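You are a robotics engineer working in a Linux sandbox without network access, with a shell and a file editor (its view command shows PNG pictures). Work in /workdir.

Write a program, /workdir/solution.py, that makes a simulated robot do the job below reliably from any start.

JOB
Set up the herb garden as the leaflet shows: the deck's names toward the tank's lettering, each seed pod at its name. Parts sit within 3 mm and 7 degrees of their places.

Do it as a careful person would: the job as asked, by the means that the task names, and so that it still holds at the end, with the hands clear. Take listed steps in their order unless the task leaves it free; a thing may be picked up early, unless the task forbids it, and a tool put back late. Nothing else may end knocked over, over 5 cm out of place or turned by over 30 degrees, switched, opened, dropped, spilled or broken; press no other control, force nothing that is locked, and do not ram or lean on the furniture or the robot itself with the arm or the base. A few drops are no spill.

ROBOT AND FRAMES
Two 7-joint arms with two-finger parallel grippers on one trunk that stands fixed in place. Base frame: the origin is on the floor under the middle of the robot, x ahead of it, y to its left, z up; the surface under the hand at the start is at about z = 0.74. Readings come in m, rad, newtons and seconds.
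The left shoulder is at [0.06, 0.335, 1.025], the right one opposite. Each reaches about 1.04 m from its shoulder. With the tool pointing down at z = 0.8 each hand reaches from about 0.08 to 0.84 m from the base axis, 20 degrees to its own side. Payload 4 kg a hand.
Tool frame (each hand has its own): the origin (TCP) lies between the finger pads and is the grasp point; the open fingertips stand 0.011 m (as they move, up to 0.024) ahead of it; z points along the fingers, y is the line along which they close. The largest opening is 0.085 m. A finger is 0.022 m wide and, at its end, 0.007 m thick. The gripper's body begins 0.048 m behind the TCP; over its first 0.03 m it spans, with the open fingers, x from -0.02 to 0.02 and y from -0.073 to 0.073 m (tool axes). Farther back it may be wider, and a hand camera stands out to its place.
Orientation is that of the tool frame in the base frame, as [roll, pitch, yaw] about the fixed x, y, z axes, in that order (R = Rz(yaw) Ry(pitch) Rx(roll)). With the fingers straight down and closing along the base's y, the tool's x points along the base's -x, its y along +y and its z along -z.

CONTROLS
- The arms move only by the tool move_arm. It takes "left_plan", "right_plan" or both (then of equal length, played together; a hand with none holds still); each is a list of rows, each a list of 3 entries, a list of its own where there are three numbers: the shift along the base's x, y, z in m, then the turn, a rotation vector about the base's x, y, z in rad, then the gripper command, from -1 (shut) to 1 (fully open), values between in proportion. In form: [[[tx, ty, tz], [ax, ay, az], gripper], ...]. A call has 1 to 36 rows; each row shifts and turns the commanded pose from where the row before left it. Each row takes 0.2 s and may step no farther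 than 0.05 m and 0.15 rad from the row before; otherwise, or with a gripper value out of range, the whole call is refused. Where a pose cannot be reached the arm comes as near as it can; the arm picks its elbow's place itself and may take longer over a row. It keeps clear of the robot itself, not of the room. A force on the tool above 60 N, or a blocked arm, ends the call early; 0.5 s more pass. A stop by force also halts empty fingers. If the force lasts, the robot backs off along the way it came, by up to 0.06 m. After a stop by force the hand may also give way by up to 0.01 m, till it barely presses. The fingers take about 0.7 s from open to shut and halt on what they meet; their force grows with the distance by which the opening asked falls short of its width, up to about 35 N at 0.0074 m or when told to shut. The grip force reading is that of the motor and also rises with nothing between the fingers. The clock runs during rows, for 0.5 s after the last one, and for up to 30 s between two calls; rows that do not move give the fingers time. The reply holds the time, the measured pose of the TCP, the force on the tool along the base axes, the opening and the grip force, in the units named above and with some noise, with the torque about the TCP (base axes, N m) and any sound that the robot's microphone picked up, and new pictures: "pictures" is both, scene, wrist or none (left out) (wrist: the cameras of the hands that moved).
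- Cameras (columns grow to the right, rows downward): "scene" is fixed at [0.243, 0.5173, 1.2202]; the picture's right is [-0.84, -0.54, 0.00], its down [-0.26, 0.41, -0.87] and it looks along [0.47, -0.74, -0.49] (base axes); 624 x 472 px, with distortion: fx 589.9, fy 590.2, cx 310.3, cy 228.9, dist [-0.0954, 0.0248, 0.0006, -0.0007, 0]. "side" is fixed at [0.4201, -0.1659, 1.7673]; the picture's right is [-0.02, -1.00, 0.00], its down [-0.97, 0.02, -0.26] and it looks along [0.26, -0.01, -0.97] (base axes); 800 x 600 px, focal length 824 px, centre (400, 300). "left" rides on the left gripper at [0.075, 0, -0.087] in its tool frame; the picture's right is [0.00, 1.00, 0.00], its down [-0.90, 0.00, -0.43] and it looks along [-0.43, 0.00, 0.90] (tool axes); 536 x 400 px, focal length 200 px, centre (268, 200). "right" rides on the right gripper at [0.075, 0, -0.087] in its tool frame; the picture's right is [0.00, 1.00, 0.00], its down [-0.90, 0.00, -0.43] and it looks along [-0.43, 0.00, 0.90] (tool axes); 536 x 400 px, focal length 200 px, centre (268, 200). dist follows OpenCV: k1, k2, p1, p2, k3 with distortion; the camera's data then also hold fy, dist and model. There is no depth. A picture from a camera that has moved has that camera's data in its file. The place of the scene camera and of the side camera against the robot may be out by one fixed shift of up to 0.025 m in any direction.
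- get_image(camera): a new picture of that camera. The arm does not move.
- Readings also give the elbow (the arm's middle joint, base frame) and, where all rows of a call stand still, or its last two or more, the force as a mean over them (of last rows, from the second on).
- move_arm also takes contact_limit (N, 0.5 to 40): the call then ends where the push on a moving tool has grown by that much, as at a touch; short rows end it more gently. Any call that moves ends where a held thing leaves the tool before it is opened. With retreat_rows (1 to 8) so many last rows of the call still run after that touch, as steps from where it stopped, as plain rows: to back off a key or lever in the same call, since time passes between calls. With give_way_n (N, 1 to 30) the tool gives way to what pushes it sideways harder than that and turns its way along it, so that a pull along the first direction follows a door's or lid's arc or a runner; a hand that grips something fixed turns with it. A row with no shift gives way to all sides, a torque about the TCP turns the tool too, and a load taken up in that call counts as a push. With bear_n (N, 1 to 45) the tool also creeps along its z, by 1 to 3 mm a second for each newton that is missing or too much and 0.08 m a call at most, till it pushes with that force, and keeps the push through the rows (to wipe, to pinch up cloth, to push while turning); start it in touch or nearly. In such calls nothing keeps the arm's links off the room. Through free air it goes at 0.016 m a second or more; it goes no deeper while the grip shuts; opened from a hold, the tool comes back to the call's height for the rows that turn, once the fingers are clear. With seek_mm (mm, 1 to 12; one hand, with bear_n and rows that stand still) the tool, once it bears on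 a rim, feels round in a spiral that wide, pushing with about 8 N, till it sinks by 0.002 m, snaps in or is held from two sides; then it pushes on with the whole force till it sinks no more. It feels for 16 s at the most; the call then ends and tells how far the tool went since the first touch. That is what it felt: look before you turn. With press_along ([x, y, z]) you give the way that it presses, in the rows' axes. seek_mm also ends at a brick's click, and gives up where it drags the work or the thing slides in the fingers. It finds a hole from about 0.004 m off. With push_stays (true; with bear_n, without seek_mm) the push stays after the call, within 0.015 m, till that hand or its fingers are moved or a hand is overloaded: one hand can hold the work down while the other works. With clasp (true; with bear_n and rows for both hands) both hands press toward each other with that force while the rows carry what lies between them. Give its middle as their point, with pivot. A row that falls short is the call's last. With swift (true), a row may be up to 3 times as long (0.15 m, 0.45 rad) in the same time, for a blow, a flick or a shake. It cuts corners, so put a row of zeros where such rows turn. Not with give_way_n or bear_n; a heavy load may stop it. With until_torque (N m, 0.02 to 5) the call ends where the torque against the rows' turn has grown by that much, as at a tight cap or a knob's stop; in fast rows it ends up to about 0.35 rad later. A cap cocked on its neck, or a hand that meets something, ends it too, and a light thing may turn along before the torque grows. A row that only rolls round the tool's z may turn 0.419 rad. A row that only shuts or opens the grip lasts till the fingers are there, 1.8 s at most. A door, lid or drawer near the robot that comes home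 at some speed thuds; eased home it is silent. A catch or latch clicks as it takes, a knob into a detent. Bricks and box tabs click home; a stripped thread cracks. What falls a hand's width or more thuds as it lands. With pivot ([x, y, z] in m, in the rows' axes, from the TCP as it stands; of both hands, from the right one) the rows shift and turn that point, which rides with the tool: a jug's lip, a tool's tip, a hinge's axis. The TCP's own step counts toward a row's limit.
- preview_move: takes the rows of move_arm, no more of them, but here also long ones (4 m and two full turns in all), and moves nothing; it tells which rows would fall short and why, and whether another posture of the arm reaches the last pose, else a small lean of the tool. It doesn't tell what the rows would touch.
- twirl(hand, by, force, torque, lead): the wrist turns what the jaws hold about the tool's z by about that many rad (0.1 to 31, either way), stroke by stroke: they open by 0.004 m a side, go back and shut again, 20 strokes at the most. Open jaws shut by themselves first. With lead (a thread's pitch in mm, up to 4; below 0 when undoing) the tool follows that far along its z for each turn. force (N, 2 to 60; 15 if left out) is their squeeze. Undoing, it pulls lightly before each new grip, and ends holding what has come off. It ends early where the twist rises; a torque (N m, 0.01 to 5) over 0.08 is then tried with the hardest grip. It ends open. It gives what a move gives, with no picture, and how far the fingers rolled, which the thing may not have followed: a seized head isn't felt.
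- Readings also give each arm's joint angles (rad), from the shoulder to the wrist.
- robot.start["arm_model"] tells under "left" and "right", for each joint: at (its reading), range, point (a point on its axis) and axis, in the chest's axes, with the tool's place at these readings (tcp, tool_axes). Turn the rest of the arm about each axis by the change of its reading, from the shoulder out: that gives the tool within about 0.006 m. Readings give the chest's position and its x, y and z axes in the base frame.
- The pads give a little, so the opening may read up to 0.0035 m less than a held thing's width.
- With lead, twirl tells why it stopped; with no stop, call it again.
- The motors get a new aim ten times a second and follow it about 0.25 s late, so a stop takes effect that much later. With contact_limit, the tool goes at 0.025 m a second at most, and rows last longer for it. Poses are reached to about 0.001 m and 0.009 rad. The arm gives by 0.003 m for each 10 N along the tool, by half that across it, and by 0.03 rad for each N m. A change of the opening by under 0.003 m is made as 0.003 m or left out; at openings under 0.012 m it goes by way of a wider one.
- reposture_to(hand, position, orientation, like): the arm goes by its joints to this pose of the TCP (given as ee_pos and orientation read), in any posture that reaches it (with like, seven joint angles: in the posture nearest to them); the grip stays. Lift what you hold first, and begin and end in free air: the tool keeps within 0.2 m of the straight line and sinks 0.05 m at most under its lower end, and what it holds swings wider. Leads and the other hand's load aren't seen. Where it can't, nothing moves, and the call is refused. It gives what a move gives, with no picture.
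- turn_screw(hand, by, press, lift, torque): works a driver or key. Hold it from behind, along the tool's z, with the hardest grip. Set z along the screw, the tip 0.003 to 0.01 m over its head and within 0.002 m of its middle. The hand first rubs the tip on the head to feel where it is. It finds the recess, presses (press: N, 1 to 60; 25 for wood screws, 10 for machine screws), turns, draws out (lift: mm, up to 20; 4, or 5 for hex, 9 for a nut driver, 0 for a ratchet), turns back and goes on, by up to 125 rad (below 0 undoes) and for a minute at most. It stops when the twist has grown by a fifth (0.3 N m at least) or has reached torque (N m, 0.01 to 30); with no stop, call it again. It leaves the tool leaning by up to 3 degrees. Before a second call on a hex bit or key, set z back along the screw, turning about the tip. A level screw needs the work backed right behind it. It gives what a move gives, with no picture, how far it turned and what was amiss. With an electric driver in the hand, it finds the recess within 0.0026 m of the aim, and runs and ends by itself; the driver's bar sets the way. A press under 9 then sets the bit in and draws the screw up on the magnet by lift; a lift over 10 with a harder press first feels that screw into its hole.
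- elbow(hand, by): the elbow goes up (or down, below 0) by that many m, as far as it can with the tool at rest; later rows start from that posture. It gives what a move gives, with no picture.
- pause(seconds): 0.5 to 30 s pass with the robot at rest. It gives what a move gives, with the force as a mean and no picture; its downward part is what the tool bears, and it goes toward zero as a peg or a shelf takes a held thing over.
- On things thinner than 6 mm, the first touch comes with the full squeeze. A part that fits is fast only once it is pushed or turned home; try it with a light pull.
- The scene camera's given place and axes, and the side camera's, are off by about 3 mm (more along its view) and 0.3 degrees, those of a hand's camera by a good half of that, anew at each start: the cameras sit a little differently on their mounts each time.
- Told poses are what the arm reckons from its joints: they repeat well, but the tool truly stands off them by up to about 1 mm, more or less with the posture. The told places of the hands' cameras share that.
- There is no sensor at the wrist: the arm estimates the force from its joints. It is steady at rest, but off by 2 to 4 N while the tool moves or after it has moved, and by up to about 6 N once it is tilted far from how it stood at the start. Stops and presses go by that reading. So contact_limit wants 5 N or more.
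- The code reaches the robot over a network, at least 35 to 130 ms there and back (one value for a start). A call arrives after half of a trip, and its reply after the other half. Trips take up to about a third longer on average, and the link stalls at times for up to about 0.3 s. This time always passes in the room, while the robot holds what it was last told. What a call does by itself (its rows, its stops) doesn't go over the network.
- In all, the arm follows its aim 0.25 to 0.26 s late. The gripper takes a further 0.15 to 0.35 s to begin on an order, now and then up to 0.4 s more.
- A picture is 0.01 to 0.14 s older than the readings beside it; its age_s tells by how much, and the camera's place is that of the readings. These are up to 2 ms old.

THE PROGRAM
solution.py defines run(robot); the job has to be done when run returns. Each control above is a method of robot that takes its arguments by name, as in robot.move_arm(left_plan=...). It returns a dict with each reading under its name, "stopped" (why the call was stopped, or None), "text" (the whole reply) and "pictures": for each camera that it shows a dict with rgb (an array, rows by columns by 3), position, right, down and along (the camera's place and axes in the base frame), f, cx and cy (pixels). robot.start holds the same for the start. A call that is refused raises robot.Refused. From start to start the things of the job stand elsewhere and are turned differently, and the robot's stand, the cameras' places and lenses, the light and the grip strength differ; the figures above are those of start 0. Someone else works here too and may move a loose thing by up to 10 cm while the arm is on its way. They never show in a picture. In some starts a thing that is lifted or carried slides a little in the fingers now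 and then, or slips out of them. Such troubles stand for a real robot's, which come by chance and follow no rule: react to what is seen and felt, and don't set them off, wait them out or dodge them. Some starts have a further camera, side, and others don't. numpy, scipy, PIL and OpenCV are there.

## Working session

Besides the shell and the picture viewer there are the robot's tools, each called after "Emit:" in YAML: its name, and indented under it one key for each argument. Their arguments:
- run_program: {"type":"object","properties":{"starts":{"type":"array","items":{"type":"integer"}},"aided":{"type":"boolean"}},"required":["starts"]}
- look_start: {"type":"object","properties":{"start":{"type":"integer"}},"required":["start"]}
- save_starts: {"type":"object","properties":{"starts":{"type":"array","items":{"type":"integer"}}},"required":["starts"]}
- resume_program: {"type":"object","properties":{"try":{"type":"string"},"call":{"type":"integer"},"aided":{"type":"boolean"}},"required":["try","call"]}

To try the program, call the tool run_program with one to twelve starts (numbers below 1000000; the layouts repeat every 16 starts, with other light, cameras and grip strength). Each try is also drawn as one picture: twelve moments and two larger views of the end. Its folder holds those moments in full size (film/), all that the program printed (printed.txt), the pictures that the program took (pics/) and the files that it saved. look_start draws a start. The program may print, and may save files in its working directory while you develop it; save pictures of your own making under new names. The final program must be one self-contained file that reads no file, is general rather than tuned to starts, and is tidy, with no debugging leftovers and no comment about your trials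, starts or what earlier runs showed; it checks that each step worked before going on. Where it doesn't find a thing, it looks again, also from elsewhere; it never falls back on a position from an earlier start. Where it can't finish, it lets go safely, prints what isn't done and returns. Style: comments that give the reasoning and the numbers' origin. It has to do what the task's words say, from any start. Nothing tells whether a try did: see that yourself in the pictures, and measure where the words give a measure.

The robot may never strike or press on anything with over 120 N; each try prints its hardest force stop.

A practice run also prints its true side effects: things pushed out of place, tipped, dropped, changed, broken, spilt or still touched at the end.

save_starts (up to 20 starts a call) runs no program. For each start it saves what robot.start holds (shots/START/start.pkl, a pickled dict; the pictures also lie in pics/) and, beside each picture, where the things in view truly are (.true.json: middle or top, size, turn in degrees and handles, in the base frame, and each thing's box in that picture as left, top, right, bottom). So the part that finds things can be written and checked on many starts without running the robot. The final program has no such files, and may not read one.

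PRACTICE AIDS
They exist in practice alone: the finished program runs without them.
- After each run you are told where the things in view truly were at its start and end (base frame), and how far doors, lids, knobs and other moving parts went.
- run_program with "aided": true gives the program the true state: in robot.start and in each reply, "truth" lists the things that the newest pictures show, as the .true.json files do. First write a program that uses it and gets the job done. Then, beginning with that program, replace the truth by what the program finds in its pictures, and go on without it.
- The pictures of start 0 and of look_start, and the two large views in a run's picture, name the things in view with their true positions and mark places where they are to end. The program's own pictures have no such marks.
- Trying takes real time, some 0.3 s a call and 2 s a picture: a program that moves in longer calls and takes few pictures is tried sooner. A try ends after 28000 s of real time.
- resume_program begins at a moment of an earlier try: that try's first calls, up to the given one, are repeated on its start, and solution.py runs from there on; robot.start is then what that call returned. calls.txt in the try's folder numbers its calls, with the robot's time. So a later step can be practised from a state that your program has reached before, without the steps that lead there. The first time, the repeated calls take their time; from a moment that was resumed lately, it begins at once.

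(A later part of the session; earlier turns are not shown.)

```bash
cd /workdir && sed -n 560,1130p solution.py
```

```text
    pose: np.ndarray
    match: float        # the share of the expected edge points that were found in place
    count: float        # how many edge points were expected in a view

    @property
    def score(self):
        """The match, but a few points prove nothing; the smallest mark has 36."""
        return self.match * ramp(self.count, 8, 24)

    @property
    def refuted(self):
        return bool(self.count > 24 and self.match < CHANCE)


NOTHING = Fit(np.eye(4), 0, 0)


def fit(shape, pose, views, slack, others=(), reaches=(6, 4, 3, 2, 2), axes=np.eye(3), hinge=None):
    """Moves a pose till the shape's edges lie on those in the pictures.

    slack tells how far the pose may be off: three shifts and three turns, along the given axes and
    about the hinge, a point on the shape. reaches are the search widths of the rounds, in pixels.
    """
    frame = np.kron(np.eye(2), axes)
    stiffness = frame @ np.diag(1 / np.square(slack)) @ frame.T
    moved = np.zeros(6)
    for reach in reaches:
        pivot = apply(pose, shape.solids[0].centre if hinge is None else hinge)
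        table = np.vstack([edge_equations(shape, pose, view, others, reach, pivot) for view in views])
        step, match = solve(table, stiffness, moved, reach)
        moved += step
        pose = nudged(pose, step, pivot)
    return Fit(pose, match, len(table) / len(views))


def standing(distance, angle):
    """The slack of a thing that stands on a level surface of known height."""
    return np.array([distance, distance, 0.01 * MM, 0.01 * DEG, 0.01 * DEG, angle])


def afloat(distance, angle):
    """The slack of a thing that may be off in every way."""
    return np.repeat([distance, angle], 3)


def fit_mount(part, views, others):
    """Finds how a hand camera truly sits, from pictures of one standing part from several sides.

    By the job's figures it is off by some 2 mm and 0.2 degrees, which alone is more than the seats' play.
    """
    stiffness = np.diag(1 / np.square([*standing(10 * MM, 3 * DEG), *[2 * MM] * 3, *[0.3 * DEG] * 3]))
    pose, mount, moved = part.pose, np.eye(4), np.zeros(12)
    for reach in (8, 6, 4, 3, 2, 2):
        tables = []
        for view in views:
            view.remount(mount)
            table = edge_equations(part.shape, pose, view, others, reach, pose[:3, 3])
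            # Moving the camera one way does what moving the part the other way would.
            pull, torque = table[:, :3], table[:, 3:6] + np.cross(pose[:3, 3] - view.eye, table[:, :3])
            tables.append(np.hstack([table[:, :6], -pull @ view.axes.T, -torque @ view.axes.T, table[:, 6:]]))
        step, match = solve(np.vstack(tables), stiffness, moved, reach)
        moved += step
        pose, mount = nudged(pose, step[:6], pose[:3, 3]), mount @ shift(step[6:9]) @ turn(step[9:])
    return mount, Fit(pose, match, np.mean([len(table) for table in tables]))


# ---------------------------------------------------------------- finding parts

# The ways in which a part can lie on a flat surface, as turns in degrees; the usual one first.
# A basket on its side rests on its flange and its foot; the pump can rest on its spout and one edge.
ATTITUDES = {"post": [90 * X, 90 * Y], "pump": [0 * X, 90 * X, 90 * Y, 141 * Y], "basket": [0 * X, 78 * X, 180 * X],
             **dict.fromkeys(("dome", *HERBS), [0 * X, 90 * X, 180 * X]), "leaflet": [-29 * X]}


def resting(kind, level):
    """The poses of a part that lies on a surface, with the middle of its first solid over the origin."""
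    parts = [Part(kind, turn(attitude * DEG)) for attitude in ATTITUDES.get(kind, [0 * X])]
    return [shift(-apply(part.pose, part.shape.solids[0].centre)[:2], level - part.bottom) @ part.pose
            for part in parts]


def plan_view(views, paint, height):
    """A paint map of the table as from straight above, true for things at this height."""
    total, weight = 0, 1e-3
    for view in views:
        points = FIELD + height * Z
        pixels = view.project(points)
        sight = unit(points - view.eye)
        # Steep rays count most: they show little of a thing's sides.
        share = view.sample(view.free, pixels) * ramp(-sight[..., 2], 0.5, 1) ** 3
        total, weight = total + share * view.sample(view.paint(paint), pixels), weight + share
    return (total / weight).astype(np.float32)


def stamp(kind, pose):
    """A filter that answers 1 where the part's footprint is full of paint and a band of three cells round it bare."""
    solids = SHAPES[kind].solids[:1] if kind in (*HERBS, "leaflet") else SHAPES[kind].solids
    half = int(np.abs(apply(pose, SHAPES[kind].corners)[:, :2]).max() / CELL) + 5
    inside = np.zeros((2 * half + 1, 2 * half + 1), np.uint8)
    for solid in solids:
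        cells = np.round((apply(pose, solid.edges.point)[:, 1::-1] / CELL + half) * 16).astype(np.int32)
        cv2.fillConvexPoly(inside, cv2.convexHull(cells), 1, shift=4)
    square = np.ones((3, 3), np.uint8)
    around = cv2.dilate(inside, square, iterations=4) - cv2.dilate(inside, square)
    if kind == "basket" and abs(pose[2, 2]) > 0.9:      # its bore is dark
        cv2.circle(inside, (half, half), round(12 * MM / CELL), 0, -1)
        cv2.circle(around, (half, half), round(9 * MM / CELL), 2, -1)
    return (inside / inside.sum() - around / around.sum()).astype(np.float32)


def guesses(kind, rest, views, taken, most):
    """The places where the plan view looks most like the part, each as a list of the likeliest turns."""
    shape = SHAPES[kind]
    body = (shape.hulls + shape.solids)[0]
    top = apply(rest, body.edges.point)[:, 2].max()
    # Seen from above, a body shows mostly its top.
    paint = plan_view(views, shape.paint, 0.7 * top + 0.3 * apply(rest, body.centre)[2])
    round_from_above = kind in ROUND and abs(rest[2, 2]) > 0.9
    peaks, most_turns = [], 16 if shape.radius < 0.06 else 4    # a small footprint tells little of the turn
    for yaw in np.arange(0, 360, 360 if round_from_above else 7.5) * DEG:
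        score = cv2.filter2D(paint, -1, stamp(kind, turn(yaw * Z) @ rest), borderType=cv2.BORDER_CONSTANT)
        # The bar is low, since the fit to the edges decides.
        cells = np.argwhere((score > 0.15) & (score >= cv2.dilate(score, np.ones((7, 7), np.uint8))))
        peaks += [(score[i, j], FIELD[i, j], yaw) for i, j in cells]
    places = []
    for _, spot, yaw in sorted(peaks, key=lambda peak: -peak[0]):
        near = [turns for centre, turns in places if np.linalg.norm(centre - spot) < 0.02]      # under a part's width
        if near and len(near[0]) < most_turns or not near and len(places) < most:
            guess = Part(kind, shift(spot) @ turn(yaw * Z) @ rest)
            if near and not any(alike(guess, other) for other in near[0]):
                near[0].append(guess)
            elif not near and not any(overlap(guess, other) for other in taken):
                places.append((spot, [guess]))
    return [turns for _, turns in places]


def overlap(part, other):
    """Whether a part can't be where it is, because the other one is there."""
    centres = [part.middle, *(apply(part.pose, solid.centre) for solid in part.shape.solids[:2])]
    local = apply(inverse(other.pose), centres)
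    if other.kind == "leaflet":     # the parts printed on it mustn't pass for real ones, which would be behind it
        aside, behind, _ = local[0]
        return behind > -8 * MM and abs(aside) < 0.22 + 0.6 * behind
    return any(solid.distance(local).min() < 2 * MM for solid in other.shape.solids)


def alike(part, other):
    """Whether the fits from two guesses would end at the same turn."""
    return angle_between(part.pose, nearest_like(part.kind, other.pose, part.pose)) < 20 * DEG


def worth(view, part):
    """A view is good if it shows all of the part, from near and from steeply above: 5 at best from 0.2 m."""
    sight = part.middle - view.eye
    shown = view.sample(view.free, view.project(apply(part.pose, part.shape.corners))).mean()
    return shown * ramp(-unit(sight)[2], 0.3, 1) / np.linalg.norm(sight)


def best_views(part, views):
    return sorted(views, key=lambda view: -worth(view, part))[:3]


def weigh(guess, views, taken, slack):
    """Fits a guess. It counts for nothing inside another part, and for less if it would mostly be hidden."""
    views = best_views(guess, views)
    found = fit(guess.shape, guess.pose, views, slack, taken, WIDE)
    part = Part(guess.kind, found.pose)
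    points = apply(part.pose, part.shape.solids[0].edges.point)
    shown = [view.sample(view.free, view.project(points)) * (first_hit(taken, view.eye, points - view.eye) > 0.98)
             for view in views]
    found.match *= ramp(np.mean(shown), 0.2, 0.45) * (not any(overlap(part, other) for other in taken))
    return found


def find(kind, level, views, taken):
    """The best fit of a part that lies flat at this level and isn't one of the taken.

    A less usual attitude has to fit clearly better.
    """
    best = NOTHING
    for rest in resting(kind, level):
        to_beat = best.score + 0.1
        for turns in guesses(kind, rest, views, taken, 8):
            for guess in turns:
                found = weigh(guess, views, taken, standing(10 * MM, 10 * DEG))
                if found.score > to_beat:
                    best, to_beat = found, found.score
            if best.score > CERTAIN:
                return best
    return best


def find_leaning(kind, views, taken):
    """The best fit of a part that leans on something: each way of lying flat is tilted and let loose."""
    fits = [NOTHING]
    for rest in resting(kind, TABLE_Z):
        for guess in sum(guesses(kind, rest, views, taken, 2), []):
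            axes = (guess.pose @ inverse(rest))[:3, :3]
            for tilt in (0 * X, X, -X, Y, -Y):
                pose = nudged(guess.pose, np.hstack([3 * MM * Z, 25 * DEG * axes @ tilt]), guess.middle)
                found = weigh(Part(kind, pose), views, taken, afloat(8 * MM, 12 * DEG))
                if -3 * MM < Part(kind, found.pose).bottom - TABLE_Z < 12 * MM:     # it neither sinks nor hovers
                    fits.append(found)
    return max(fits, key=lambda found: found.score)


def ground_under(part, parts):
    """The height of the surface below a part's middle."""
    return max(TABLE_Z, part.middle[2] - first_hit(parts, part.middle, -Z[None])[0])


# ---------------------------------------------------------------- one arm

ROW_SHIFT, ROW_TURN = 0.04, 0.14    # a little under what a row may step
TOUCH = 8       # N; the force reading wanders by 2 to 4 N while the tool moves
# From the arm model: the wrist lies 0.31 m behind the TCP, and 0.735 m from the shoulder when stretched out.
WRIST_BACK, ARM_LENGTH = 0.31, 0.715
# Joint readings, alike for both arms, with the elbow up and out and each joint far from its stops.
POSTURE = [-0.2, 0.5, -0.8, 1.5, 0.4, 1.4, 0.0]


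class Setback(Exception):
    """Something went otherwise than planned, and the step has to be begun anew."""


def travel_level(parts, point, hanging=0.0):
    """The TCP's height at which the fingers, and what hangs from them, pass over all round a point.

    No loose part is over 60 mm high. Hand and load reach out 0.2 m, and waypoints lie 0.15 m apart.
    """
    tops = [part.top for part in parts if part.kind != "leaflet"        # that stands behind all the rest
            and np.linalg.norm((part.middle - point)[:2]) < 0.35]
    return max([TABLE_Z + 60 * MM] + tops) + max(hanging, tip_reach(0)) + 25 * MM


def raised(tool, parts, hanging=0.0):
    """The tool's pose, lifted to travel level if it is below it."""
    return lifted(tool, max(0, travel_level(parts, tool[:3, 3], hanging) - tool[2, 3]))


class Arm:
    """Rows add up on the commanded pose, not on the measured one, so that pose is kept as aim."""

    def __init__(self, robot, name):
        self.robot, self.name = robot, name
        self.side = 1 if name == "left" else -1
        self.shoulder = np.add(robot.start["chest position"], robot.start["arm_model"][name]["point"][1])
        self.rest = np.array([0.42, 0.40 * self.side, 1.02])    # high up, clear of the work and of the other arm
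        self.read(robot.start)
        self.aim, self.opening = self.pose, OPEN
        self.held_gap = None        # the opening on the part in the hand
        self.mount = np.eye(4)      # how the camera's true place differs from the told one
        self.gains = View(robot.start["pictures"][name], self.gap).balance()

    def read(self, reply):
        angles = Rotation.from_euler("xyz", reply[f"{self.name}_orientation"])
        self.pose = shift(reply[f"{self.name}_ee_pos"]) @ turn(angles.as_rotvec())
        self.gap = reply[f"{self.name}_finger_gap"]
        self.reply = reply

    def row(self, step=np.zeros(3), rotvec=np.zeros(3)):
        return [step.tolist(), rotvec.tolist(), float(np.clip(2 * self.opening / OPEN - 1, -1, 1))]

    def rows(self, poses, most_shift, most_turn=ROW_TURN):
        """Rows that lead straight from the aim through each of the poses."""
        rows = []
        for start, end in zip([self.aim, *poses], poses):
            step, rotvec = end[:3, 3] - start[:3, 3], rotation_between(start, end)
            count = int(max(np.linalg.norm(step) / most_shift, np.linalg.norm(rotvec) / most_turn)) + 1
            rows += [self.row(step / count, rotvec / count)] * count
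        return rows

    def play(self, rows, **options):
        """Runs rows. Tells whether they all ran; if not, the robot goes on from where it stands."""
        for first in range(0, len(rows), 36):
            try:
                self.read(self.robot.move_arm(**{f"{self.name}_plan": rows[first:first + 36]}, **options))
            except self.robot.Refused as refusal:
                self.aim = self.pose
                raise Setback(refusal)
            stopped = self.reply["stopped"] or "short" in self.reply["text"]
            if stopped:
                self.aim = self.pose
            # Jaws that lose their part close on to the opening asked; the pads' give is about a millimetre.
            if self.held_gap and self.gap < max(self.held_gap - 1.2 * MM, (self.held_gap + self.opening) / 2):
                self.held_gap = None
                raise Setback("it left the fingers")
            if stopped:
                return False
        return True

    def move(self, *poses, step=ROW_SHIFT):
        rows, self.aim = self.rows(poses, step), poses[-1]
        if not self.play(rows):
            raise Setback(f"the {self.name} arm didn't get where it was sent")

    def take_posture(self, pose):
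        """Goes to a pose by the joints, into the posture that twist reckons with. Tells whether it could."""
        try:
            self.read(self.robot.reposture_to(
                hand=self.name, position=pose[:3, 3].tolist(), like=POSTURE,
                orientation=Rotation.from_matrix(pose[:3, :3]).as_euler("xyz").tolist()))
        except self.robot.Refused:
            return False
        self.aim = self.pose
        return True

    def feel(self, pose, step, touched=np.inf):
        """Moves down till the tool is there or touches something. Tells whether it got there.

        The joints' friction can pass for a touch, but only a true one comes again at the same height.
        touched is the height of an earlier one. A touch in the last 4 mm is the one that was meant.
        """
        while True:
            rows, self.aim = self.rows([pose], step), pose
            if self.play(rows, contact_limit=TOUCH) or self.pose[2, 3] < pose[2, 3] + 4 * MM:
                return True
            if self.pose[2, 3] > touched - 1.5 * MM:
                return False
            touched = self.pose[2, 3]
            self.move(lifted(self.aim, 5 * MM))

    def rise(self, parts, hanging=0.0):
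        self.move(self.within_reach(raised(self.aim, parts, hanging)), step=20 * MM)

    def settle(self, pose, within=0.3 * MM):
        """The joints stick by about a millimetre, so the aim is moved till the reading is right.

        Height matters less, since that is found by feel. Making up only 0.7 of the miss avoids overshoot.
        """
        for _ in range(5):
            miss, skew = pose[:3, 3] - self.pose[:3, 3], rotation_between(self.pose, pose)
            # A turn is judged by what it does 80 mm out, at the end of the post.
            if np.linalg.norm(miss * [1, 1, 0.3]) < within and np.linalg.norm(skew) < 12 * within:
                break
            at = self.aim[:3, 3]
            self.move(shift(at + 0.7 * miss) @ turn(0.7 * skew) @ shift(-at) @ self.aim)

    def set_opening(self, opening):
        self.opening, self.held_gap = opening, None
        self.play([self.row()])

    def look(self):
        self.play([self.row()], pictures="wrist")
        return View(self.reply["pictures"][self.name], self.gap, self.mount, self.gains)

    def twist(self, pose):
        """How far the wrist is wound from the middle of its range; its stops are at 175 degrees.

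        In the middle the camera faces away from the shoulder, and 15 degrees inward (joint readings).
        """
        return wrap(azimuth_of(pose) - heading(pose[:3, 3] - self.shoulder) + self.side * 15 * DEG)

    def stretch(self, pose):
        return np.linalg.norm(apply(pose, -WRIST_BACK * Z) - self.shoulder)

    def within_reach(self, pose):
        """The pose, drawn level toward the shoulder as far as the arm's length asks."""
        out = apply(pose, -WRIST_BACK * Z) - self.shoulder
        excess = np.linalg.norm(out[:2]) - np.sqrt(ARM_LENGTH ** 2 - out[2] ** 2)
        return shift(-max(0, excess) * unit(out[:2]), 0) @ pose

    def route(self, start, end, parts, hanging=0.0):
        """Up, across and down, as waypoints; the wrist turns the way that keeps it off its stops."""
        first, last = (raised(pose, parts, hanging) for pose in (start, end))
        here, there = first[:3, 3], last[:3, 3]
        swing = (self.twist(end) - self.twist(start)
                 + wrap(heading(there - self.shoulder) - heading(here - self.shoulder)))
        tilt = rotation_between(start, turn(-swing * Z) @ end)
        count = int(max(abs(swing) / (35 * DEG), np.linalg.norm(there - here) / 0.15)) + 1
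        across = [shift(here + share * (there - here)) @ turn(share * swing * Z) @ turn(share * tilt)
                  @ shift(-here) @ first for share in np.arange(1, count) / count]
        return [first, *(self.within_reach(raised(pose, parts, hanging)) for pose in across), last, end]

    def can_follow(self, poses):
        """Asks the robot's preview, which takes long rows."""
        try:
            reply = self.robot.preview_move(**{f"{self.name}_plan": self.rows(poses, 0.3, 1.2)})
        except self.robot.Refused:
            return False
        return "would fall short" not in reply["text"]


# ---------------------------------------------------------------- choosing a grip

@dataclass
class Handling:
    floor: float        # the fingertips stay above this height on the part (mm), clear of what surrounds its seat
    widths: dict        # the camera's azimuth on the part (degrees) -> the width between the pads (mm)
    depth: float        # how far it sinks from the rim of its seat till it is home (mm)
    squeeze: float = 85     # how much less than the width the jaws are asked for (mm); 85 is all they have


HANDLING = {
    "pump": Handling(13, {0: 30, 90: 40}, 8),
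    "deck": Handling(13, {90: 12, -90: 12}, 7),
    "basket": Handling(27, {0: 37}, 28),
    **{herb: Handling(33, {0: 23}, 34) for herb in HERBS},
    "dome": Handling(12, {0: 44}, 10, 3),       # a full grip flattens it, and it won't go over the basket
    "post": Handling(65, {90: 22, 0: 14}, 35),     # held at its middle, its weight doesn't turn it in the fingers
    "hood": Handling(5, {90: 32, -90: 32}, 24),
}
PLAY = 6 * MM       # each open pad passes the part at this distance
# Of the tool against the part, in degrees. 129 and 135 are half way from upside down to lying on the side.
LEANS = (0, 6, 12, 18, 24, 30, 38, 45, 52, 60, 72, 85, 98, 110, 120, 129, 135, 150, 165, 180)
FINGER_ROOM = 26 * MM       # beside a part, for any grip: twice the play and the finger's thickness
MOST_LEAN = 56 * DEG        # from straight down; much beyond, the gripper's body comes down to the table
MOST_SLANT = 0.55           # the sine of the angle by which the jaws may close off the level


@lru_cache
def gripper_points(gap):
    """Points all over the gripper and its camera, in the tool frame."""
    camera = apply(CAMERA, [(x, y, z) for x in (-0.022, 0.022) for y in (-0.022, 0.022) for z in (-0.025, 0.003)])
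    points = [a + share * (b - a) for block in gripper_blocks(gap) + [camera]
              for i, a in enumerate(block) for b in block[:i] for share in np.linspace(0, 1, 7)]
    _, first = np.unique(np.round(np.array(points) / (4 * MM)), axis=0, return_index=True)
    return np.vstack([np.array(points)[first], *gripper_blocks(gap)[:2]])


def open_gripper_points(width):
    """The room that the gripper needs to open round a part."""
    return np.vstack([gripper_points(width + 2 * PLAY), *gripper_blocks(width + 2 * MM)[:2]])


def lowest(tool, gap):
    return min(apply(tool, block)[:, 2].min() for block in gripper_blocks(gap))


def clearance(points, parts):
    """The least distance from the points to the parts."""
    return min(solid.distance(apply(inverse(part.pose), points)).min() for part in parts for solid in part.shape.solids)


def crowding(points, parts):
    """A cost that grows as the points come near the parts; infinite within a millimetre.

    All costs are on one scale, on which 1 is a mild drawback: here, 5 mm of clearance.
    """
    cost = 0
    for part in parts:
        local = apply(inverse(part.pose), points)
        for solid in part.shape.solids:
            if solid.distance(local.mean(0)) < 0.17:    # no point is farther from their middle
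                distance = solid.distance(local).min() - (part.kind == "leaflet") * 8 * MM      # roughly placed
                cost += np.exp(-distance / (3 * MM)) if distance > MM else np.inf
    return 6 * cost


def grips(kind):
    """The tool poses, in the part's frame, at which it can be held, each with the width there.

    A part is stood up by taking it with the tool leaning one way and putting it down leaning the
    other. Leans over 60 degrees serve only to take up a fallen part and lay it down better.
    The tool leans about a spot 10 mm up the pads, so that enough of them is always on the part.
    """
    for azimuth, width in HANDLING[kind].widths.items():
        for lean in sorted({side * lean for side in SIDES for lean in LEANS}):
            pad, upright = (tool_pose(0 * Z, azimuth * DEG, angle * DEG) @ shift((10 * MM - tip_reach(width * MM)) * Z)
                            for angle in (lean, lean if abs(lean) <= 60 else 0))
            yield lifted(pad, HANDLING[kind].floor * MM - lowest(upright, width * MM)), width * MM


def clear_of_ground(tool, width, part):
    """A grip, drawn back along the pads till the fingers clear what the part lies on.

    Jaws that close aslant must still reach past the part's middle; else there is no such grip.
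    """
    slant = tool[2, 1]
    up = Z - slant * tool[:3, 1]
    lack = part.bottom + 2 * MM - min(lowest(tool, width), lowest(tool, width + 2 * PLAY))
    tool = shift(up * max(0, lack) / up[2]) @ tool
    tips = apply(tool, [(side * 11 * MM, 0, tip_reach(width)) for side in SIDES])
    return tool if abs(slant) < 0.15 or tips[:, 2].min() < part.middle[2] - MM else None


def strain(arm, tool, level):
    """A cost for how awkward a pose, and the spot above it at travel level, are for the arm.

    It grows with the tool's lean, over the last 30 mm of reach and as the wrist nears its stops.
    """
    stretch = max(arm.stretch(tool), arm.stretch(lifted(tool, max(0, level - tool[2, 3]))))
    lean = np.arccos(np.clip(-tool[2, 2], -1, 1))
    if stretch > ARM_LENGTH or lean > MOST_LEAN or abs(arm.twist(tool)) > 168 * DEG:
        return np.inf
    return (0.4 * (lean / (20 * DEG)) ** 2 + ramp(stretch, ARM_LENGTH - 0.03, ARM_LENGTH) ** 2
            + 2 * ramp(abs(arm.twist(tool)), 120 * DEG, 168 * DEG) ** 2)


@dataclass
class Plan:
    """One way to take a part and set it down."""
    cost: float
    arm: Arm
    width: float        # between the pads
    start: np.ndarray   # the part's poses, each the twin by symmetry that goes with the grip
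    goal: np.ndarray
    grip: np.ndarray    # the tool's pose on the part

    @property
    def pick(self):
        return self.start @ self.grip

    @property
    def put(self):
        return self.goal @ self.grip

    @property
    def hanging(self):
        """How far the part's foot hangs below the TCP."""
        return self.grip[2, 3]

    def is_like(self, other):
        """Whether it is so near the other plan that it would fail in the same way."""
        return self.arm is other.arm and max(angle_between(self.pick, other.pick),
                                             angle_between(self.put, other.put)) < 20 * DEG


def put_options(arm, goals, grip, width, others):
    """Of the poses to set a held part down in, those that the hand has room for, each with its cost."""
    body, level = open_gripper_points(width), travel_level(others, goals[0][:3, 3], grip[2, 3])
    for goal in goals:
        # Where the fingertips would meet the table before a lying part does, it falls the last few mm.
        fall = max(0, TABLE_Z + 3 * MM - lowest(goal @ grip, width))
        goal = lifted(goal, fall)
        cost = strain(arm, goal @ grip, level) + fall / (2 * MM) if fall < 8 * MM else np.inf
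        if cost < np.inf:
            cost += crowding(apply(lifted(goal @ grip, 4 * MM), body), others)
        if cost < np.inf:
            yield cost, goal


def pick_options(arms, part, others):
    """The ways to take a part as it lies, each as cost, arm, width, the part's twin pose and the tool's pose on it."""
    for arm, (grip, width) in product(arms, grips(part.kind)):
        body, level = open_gripper_points(width), travel_level(others, part.middle, grip[2, 3])
        # From straight above a part the camera sees nothing of its seat.
        blind = 2 * ramp(np.linalg.norm((grip @ CAMERA)[:2, 3]), 30 * MM, 15 * MM)
        for start in (part.pose @ one for one in symmetries(part.kind)):
            pick = start @ grip
            usable = abs(pick[2, 1]) < MOST_SLANT and strain(arm, pick, level) < np.inf
            pick = clear_of_ground(pick, width, part) if usable else None
            if pick is not None:
                # Level jaws are preferred, and a wrist that has little to turn.
                cost = (strain(arm, pick, level) + crowding(apply(pick, body), others) + blind
                        + 8 * pick[2, 1] ** 2 + 0.1 * abs(arm.twist(pick) - arm.twist(arm.aim)))
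                if cost < np.inf:
                    yield cost, arm, width, start, inverse(start) @ pick


def plans(arms, part, target, parts):
    """All ways to take a part and set it down at the target, the best first."""
    others, puts, found = [other for other in parts if other is not part], {}, []
    goals = [target @ one for one in symmetries(part.kind) if one[2, 2] > 0]
    for cost, arm, width, start, grip in pick_options(arms, part, others):
        hold = (arm, width, *np.round(grip[:3].ravel(), 3))     # the same hold has the same ways to be put down
        if hold not in puts:
            puts[hold] = list(put_options(arm, goals, grip, width, others))
        twist = arm.twist(start @ grip)
        found += [Plan(cost + put_cost + 0.2 * abs(arm.twist(goal @ grip) - twist), arm, width, start, goal, grip)
                  for put_cost, goal in puts[hold]]
    return sorted(found, key=lambda plan: plan.cost)


def stopovers(part, parts):
    """Poses for a part on free spots of the table in easy reach: the usual attitude first, the opener spot first."""
    others = [other for other in parts if other is not part]
    spots = [np.array([x, y, TABLE_Z]) for x in (0.50, 0.56) for y in np.arange(-0.45, 0.3, 0.07)]
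    room = [clearance(spot, others) for spot in spots]
    spots = [spots[k] * (X + Y) for k in np.argsort(room)[::-1] if np.linalg.norm(spots[k] - part.middle) > 0.06]
    for rest in resting(part.kind, TABLE_Z):
```

```bash
cd /workdir && sed -n 1130,1470p solution.py
```

```text
    for rest in resting(part.kind, TABLE_Z):
        yaws = [0] if part.kind in ROUND and abs(rest[2, 2]) > 0.9 else range(0, 360, 45)
        poses = [shift(spot) @ turn(yaw * DEG * Z) @ rest for spot in spots for yaw in yaws]
        yield from [pose for pose in poses if clearance(apply(pose, part.shape.points), others) > FINGER_ROOM][:16]


def open_ways(part, others):
    """The level strokes along which a part can slide, each with the mean room that it gains there.

    The room is followed for three strokes, which lead from the middle of the tank's wall to its end.
    It is measured from the part shrunk by a fifth, so that sliding along a wall counts as free.
    """
    core = part.middle + 0.8 * (apply(part.pose, part.shape.points) - part.middle)
    shares = np.linspace(0, 3, 16)
    for angle in np.arange(0, 360, 15) * DEG:
        stroke = 2 * FINGER_ROOM * turn(angle * Z)[:3, 0]
        rooms = np.array([min(clearance(core + share * stroke, others), FINGER_ROOM) for share in shares])
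        rooms *= np.cumprod(rooms > min(rooms[0], 5 * MM) - MM)
        if rooms[shares <= 1].all() and (part.middle + stroke)[0] > 0.45:       # well short of the table's edge
            yield stroke, rooms.mean()


def shoves(arms, part, others):
    """Ways to push a part toward the open with the shut fingers, the best first.

    Each is a cost, an arm, and the tool's poses before and after. A part that has rolled against
    a wall leaves the fingers room only beside its middle, so they may stand up to 12 mm aside.
    """
    points, body, found = apply(part.pose, part.shape.points), gripper_points(0), []
    level = travel_level(others, part.middle)
    for (stroke, gain), azimuth, lean in product(open_ways(part, others), range(0, 360, 30), (15, 30, 45)):
        way, tool = unit(stroke), tool_pose(part.middle, azimuth * DEG, lean * DEG) @ shift(-tip_reach(0) * Z)
        tool = lifted(tool, TABLE_Z + 3 * MM - lowest(tool, 0))
        low = [point for point in apply(tool, body) if point[2] < part.top + 5 * MM]
        tool = shift(way * ((points @ way).min() - (low @ way).max() - 4 * MM)) @ tool      # 4 mm behind the part
        for arm, offset in product(arms, np.arange(-12, 13, 4) * MM):
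            path = [shift(offset * np.cross(Z, way) + share * stroke) @ tool for share in np.linspace(0, 1, 5)]
            cost = max(strain(arm, pose, level) for pose in path[::4]) + (abs(offset) - gain) / (4 * MM)
            if cost < np.inf and tool[:3, 2] @ way > -0.1:      # tips that trail would press it down
                cost += crowding(np.vstack([apply(pose, body) for pose in path]), others)
                found += [(cost, arm, path[0], path[-1])] * bool(cost < np.inf)
    return sorted(found, key=lambda shove: shove[0])


def viewpoints(arm, point, parts):
    """Three tool poses from which the camera sees a point from well apart, and from 0.2 m if there is room."""
    level, body, options = travel_level(parts, point), gripper_points(OPEN), []
    ray = unit(CAMERA[:3, 2] - 0.25 * CAMERA[:3, 1])        # passes well clear of the fingertips
    for azimuth in np.arange(0, 360, 30) * DEG:
        for lean in np.array([-12, 10, 35]) * DEG:
            tool = tool_pose(point, azimuth, lean) @ shift(-CAMERA[:3, 3])
            sight = tool[:3, :3] @ ray
            tool = shift(-sight * max(0.2, (level - tool[2, 3]) / -sight[2])) @ tool
            cost = 0.3 * strain(arm, tool, level) + crowding(apply(tool, body), parts)
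            if cost < np.inf and np.hypot(*tool[:2, 3]) > 0.35:     # off the robot's trunk
                options.append((cost, sight, tool))
    chosen = []
    for _ in options[:3]:
        chosen.append(min(options, key=lambda option: option[0] - 4 * min(
            [1] + [np.linalg.norm(option[1] - sight) for _, sight, _ in chosen])))
    return sorted((tool for _, _, tool in chosen), key=arm.twist)


# ---------------------------------------------------------------- what stands where

@dataclass(eq=False)
class Seat:
    """A place in the finished garden."""
    kind: str
    under: "Seat" = None
    offset: tuple = (0, 0, 0)       # mm, on the part in the seat under it
    part: Part = None
    felt_home: bool = False         # the part was felt to go all the way in
    failures: list = field(default_factory=list)    # the plans that have gone wrong
    dead_ends: int = 0              # how often there was no plan at all

    @property
    def pose(self):
        return self.under.part.pose @ shift(np.array(self.offset) * MM)

    def holds(self, pose):
        """Whether a part at this pose is home: as near as the job asks, give or take what can't be seen.

        The post's place is hard to see, and it can't be far off without falling; so too the hood on it.
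        """
        home = nearest_like(self.kind, self.pose, pose)
        hinge = SHAPES[self.kind].corners.mean(0) * Z
        off = apply(pose, hinge) - apply(home, hinge)
        aside = (7 if self.kind in TALL else 3.5) * MM
        return np.linalg.norm(off[:2]) < aside and abs(off[2]) < 3 * MM and angle_between(home, pose) < 7 * DEG


def leaflet_order(herbs):
    """The seats in the order of the leaflet's steps; herbs are the names on the deck, left to right.

    The deck's seat isn't turned against the tank, which puts its names toward the tank's lettering.
    The heights follow from the shapes: the deck's lip sinks 7 mm into the 60 mm tank, a basket hangs
    by its flange, a dome goes over that down to the deck, the post sinks 35 mm and the hood 24 mm.
    """
    tank = Seat("tank")
    deck, post = Seat("deck", tank, (0, 0, 53)), Seat("post", tank, (*SOCKET, 25))
    baskets = [Seat("basket", deck, (*hole, PLATE - 28)) for hole in HOLES]
    pods = [Seat(herb, basket, (0, 0, 4)) for herb, basket in zip(herbs, baskets)]
    domes = [Seat("dome", basket, (0, 0, 28)) for basket in baskets]
    return [tank, Seat("pump", tank, (0, 0, 4)), deck, *baskets, *pods, *domes, post, Seat("hood", post, (0, 0, 136))]


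def read_herbs(deck, views):
    """The herbs in the order of the coloured bars that go with the names on the deck."""
    bars = apply(deck.pose, np.array([[(x + along, y, PLATE) for along in (-15, 0, 15)] for x, y in BARS]) * MM)
    votes = [sum(view.sample(view.paint(colour) * view.free, view.project(bars)).sum(1) for view in views)
             for colour in HERBS.values()]
    _, order = linear_sum_assignment(np.transpose(votes), maximize=True)
    return [list(HERBS)[index] for index in order]


class Bench:
    """Keeps track of the parts. A lost one keeps its last pose, and its seat till it is found elsewhere."""

    def __init__(self):
        self.parts, self.seats = [], []
        self.lost = [Part(kind, shift(FIELD.mean((0, 1)) + TABLE_Z * Z)) for kind in KIT for _ in range(KIT[kind])]

    def but(self, part):
        """The other parts, as far as their places are known."""
        return [other for other in self.parts + list(filter(self.seat_of, self.lost)) if other is not part]

    @property
    def obstacles(self):
        """What to keep clear of; a lost part may still be where it was."""
        return self.parts + self.lost

    def seat_of(self, part):
        return next((seat for seat in self.seats if seat.part is part), None)

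    def loose(self, kind):
        return [part for part in self.parts if part.kind == kind and not self.seat_of(part)]

    def riders(self, part):
        """All that sits in or on a part."""
        above = [seat.part for seat in self.seats if seat.part and seat.under and seat.under.part is part]
        return above + [rider for other in above for rider in self.riders(other)]

    @property
    def landmark(self):
        """The part that tells best where the garden is: the deck once it is on, else the tank."""
        seated = {seat.kind: seat.part for seat in self.seats if seat.part}
        return seated.get("deck", seated.get("tank"))

    def shift_part(self, part, pose):
        """Gives a part a new pose, and with it all that rides on it; the landmark takes the whole garden along."""
        change = pose @ inverse(part.pose)
        moved = self.seats[0].part if part is self.landmark else part
        for other in [moved, *self.riders(moved)]:
            other.pose = change @ other.pose

    def doubt(self, part):
        if part in self.parts:
            self.parts.remove(part)
            self.lost.append(part)

    def accept(self, part):
        self.lost.remove(part)
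        self.parts.append(part)

    def unseat(self, part):
        """Frees the part's seat; all that sat on it has to be looked for."""
        for other in [part, *self.riders(part)] if self.seat_of(part) else []:
            self.seat_of(other).part = None
            if other is not part:
                self.doubt(other)

    def refit(self, part, views, play):
        """Fits a part that stands about where it is believed to; play is in m.

        It may also be turned by as much as that makes 60 mm out. A wide search may catch on a
        neighbouring edge, so it has to fit clearly better than a narrow one.
        """
        found, wide = (fit(part.shape, part.pose, views, standing(play, play / 0.06), self.but(part), reaches)
                       for reaches in (NARROW, WIDE))
        if play > 4 * MM and wide.score > found.score + 0.15:
            found = wide
        if found.score > FOUND:
            self.shift_part(part, found.pose)
        return found

    def review(self, views):
        """Doubts each part that these views ought to show and don't.

        Someone may have moved a loose part or the garden, and a falling part may have knocked off a dome.
        """
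        missing = []
        for part in self.parts:
            shown = [view for view in best_views(part, views) if worth(view, part) > 2.5]      # half as good as can be
            movable = part is self.landmark or part.kind == "dome" or not self.seat_of(part)
            if shown and movable and part.kind != "leaflet":
                found = fit(part.shape, part.pose, shown, standing(2 * MM, 2 * DEG), self.but(part), NARROW)
                missing += [part] * found.refuted
        for part in missing:
            self.doubt(part)
        return missing

    def search(self, views):
        """Looks for the lost parts in these views; for those in a seat, only once the garden is found."""
        for part in sorted(self.lost, key=lambda part: list(SHAPES).index(part.kind)):
            if part is self.landmark and (self.riders(part) or not self.tank_stands_under(part, views)):
                found = self.whole_garden(views)
            elif part is self.landmark or not (self.seat_of(part) and self.landmark in self.lost):
                found = self.locate(part, views)
            else:
                continue
            if found.score > FOUND:
                self.accept(part)

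    def update(self, views):
        if views:
            self.review(views)
            self.search(views)

    def locate(self, part, views):
        """Finds one part: home in its seat, stuck on the way in, or somewhere else.

        A free fit always does a little better than one that is held to the seat, so it has to do
        clearly better; the more so if the hand felt the part go home.
        """
        seat, found = self.seat_of(part), NOTHING
        if seat:
            if part is not self.landmark:
                self.refit(self.landmark, best_views(self.landmark, views), 2 * MM)
            home, found = self.in_seat(seat, views), self.near_seat(seat, views)
            lead = np.inf if seat.holds(found.pose) else 0.2 if seat.felt_home else 0.05
            if home.score > max(FOUND, found.score - lead) and seat.holds(home.pose):
                part.pose = home.pose
                return home
        if found.score < CERTAIN:
            found = max(found, self.anywhere(part, views), key=lambda found: found.score)
        if found.score < (CERTAIN if seat and seat.felt_home else FOUND):
            return NOTHING
        if not (seat and seat.holds(found.pose)):
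            self.unseat(part)
        part.pose = found.pose
        return found

    def whole_garden(self, views):
        """Finds the garden, which moves as one, by its landmark."""
        part = self.landmark
        loose = [other for other in self.parts if not self.seat_of(other)]
        found = find(part.kind, part.bottom, views, loose)
        if found.score > CHANCE:
            self.shift_part(part, found.pose)
        return self.refit(part, best_views(part, views), 2 * MM)

    def tank_stands_under(self, part, views):
        """Whether the tank is still where it was, so that only the deck on it can have moved."""
        tank = self.seats[0].part
        return part is not tank and fit(tank.shape, tank.pose, views, standing(2 * MM, 2 * DEG),
                                        self.but(tank) + [part]).score > 0.4

    def in_seat(self, seat, views):
        """The fit of a part that is home. Only the post and the hood on it have play enough to lean."""
        leaning = [0.3 * MM, 0.3 * MM, 0.01 * MM, 1 * DEG, 1 * DEG, 1 * DEG]
        slack = leaning if seat.kind in TALL else standing(2 * MM, 2 * DEG)
        home = Part(seat.kind, seat.pose)
        return fit(home.shape, home.pose, best_views(home, views), slack, self.but(seat.part), hinge=20 * MM * Z)

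    def near_seat(self, seat, views):
        """The best fit of a part that is in its seat, or has stuck on the way in."""
        heights = range(0, HANDLING[seat.kind].depth + 7, 7)        # a fit reaches half of such a step
        guesses = [Part(seat.kind, lifted(seat.pose, height * MM)) for height in heights]
        return max((fit(guess.shape, guess.pose, best_views(guess, views), afloat(4 * MM, 4 * DEG), self.but(seat.part),
                        (7, 5, 4, 3, 2, 2)) for guess in guesses), key=lambda found: found.score)

    def anywhere(self, part, views):
        """The best fit of a part that lies on the table, in the tank or on the deck."""
        others, best = self.but(part), NOTHING
        floors = [seat.part.pose[2, 3] + {"tank": 4, "deck": PLATE}[seat.kind] * MM
                  for seat in self.seats if seat.part in others and seat.kind in ("tank", "deck")]
        for level in [TABLE_Z, *floors]:
            found = find(part.kind, level, views, others)
            borne = abs(ground_under(Part(part.kind, found.pose), others) - level) < 2 * MM
            if borne and found.score > best.score + 0.1:
                best = found
            if best.score > CERTAIN:
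                return best
        if best.score < FOUND + 0.15:
            leaning = find_leaning(part.kind, views, others)
            if leaning.score > max(best.score, FOUND) + 0.15:       # a fit so free finds more by chance
                return leaning
        return best


# ---------------------------------------------------------------- the job

TRIES = 10      # for each part
# Where the hands go to picture the table: each view takes in about 0.5 by 0.3 m.
SURVEY = {"left": ((0.44, 0.18), (0.62, 0.18), (0.60, -0.03), (0.44, -0.03)),
          "right": ((0.44, -0.26), (0.62, -0.26), (0.62, -0.50), (0.44, -0.50))}
SURVEY_SHIFTS = (0.0, 0.12)     # outward; the second is a little more than someone may move a thing


class Job:
    """One arm works at a time, whichever has the easier way; the other waits aside."""

    def __init__(self, robot):
        self.right, self.left = self.arms = Arm(robot, "right"), Arm(robot, "left")
        self.bench = Bench()

    # ------------------------------------------------------------ getting about and looking

    def limber(self, arm):
        """An arm may begin with its shoulder or wrist wound up, so that rows would run it into a stop."""
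        for spot in (arm.rest, arm.aim[:3, 3], arm.rest + 0.1 * Z):
            if arm.take_posture(tool_pose(spot, 0, 0)):
                break

    def park(self, arm):
        if np.linalg.norm(arm.aim[:3, 3] - arm.rest) > 0.03:
            rest = tool_pose(arm.rest, azimuth_of(arm.aim) - 0.5 * arm.twist(arm.aim), 0)
            arm.move(*arm.route(arm.aim, rest, self.bench.obstacles))

    def make_way(self, arm):
        self.park(self.left if arm is self.right else self.right)

    def look_from(self, arm, tools):
        """Pictures from those of the tool poses that the arm can reach."""
        self.make_way(arm)
        views = []
        for tool in tools:
            route = arm.route(arm.aim, tool, self.bench.obstacles)
            if arm.can_follow(route):
                with suppress(Setback):
                    arm.move(*route)
                    views.append(arm.look())
        return views

    def survey(self, arm, aside):
        """Pictures of the arm's half of the table. The tool's lean makes the camera look about straight down."""
        tools = [tool_pose((x, y + aside * arm.side, TABLE_Z + 0.2), 0, 22 * DEG) for x, y in SURVEY[arm.name]]
        return self.look_from(arm, [raised(tool, self.bench.obstacles) for tool in tools])

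    def look_around(self, point):
```

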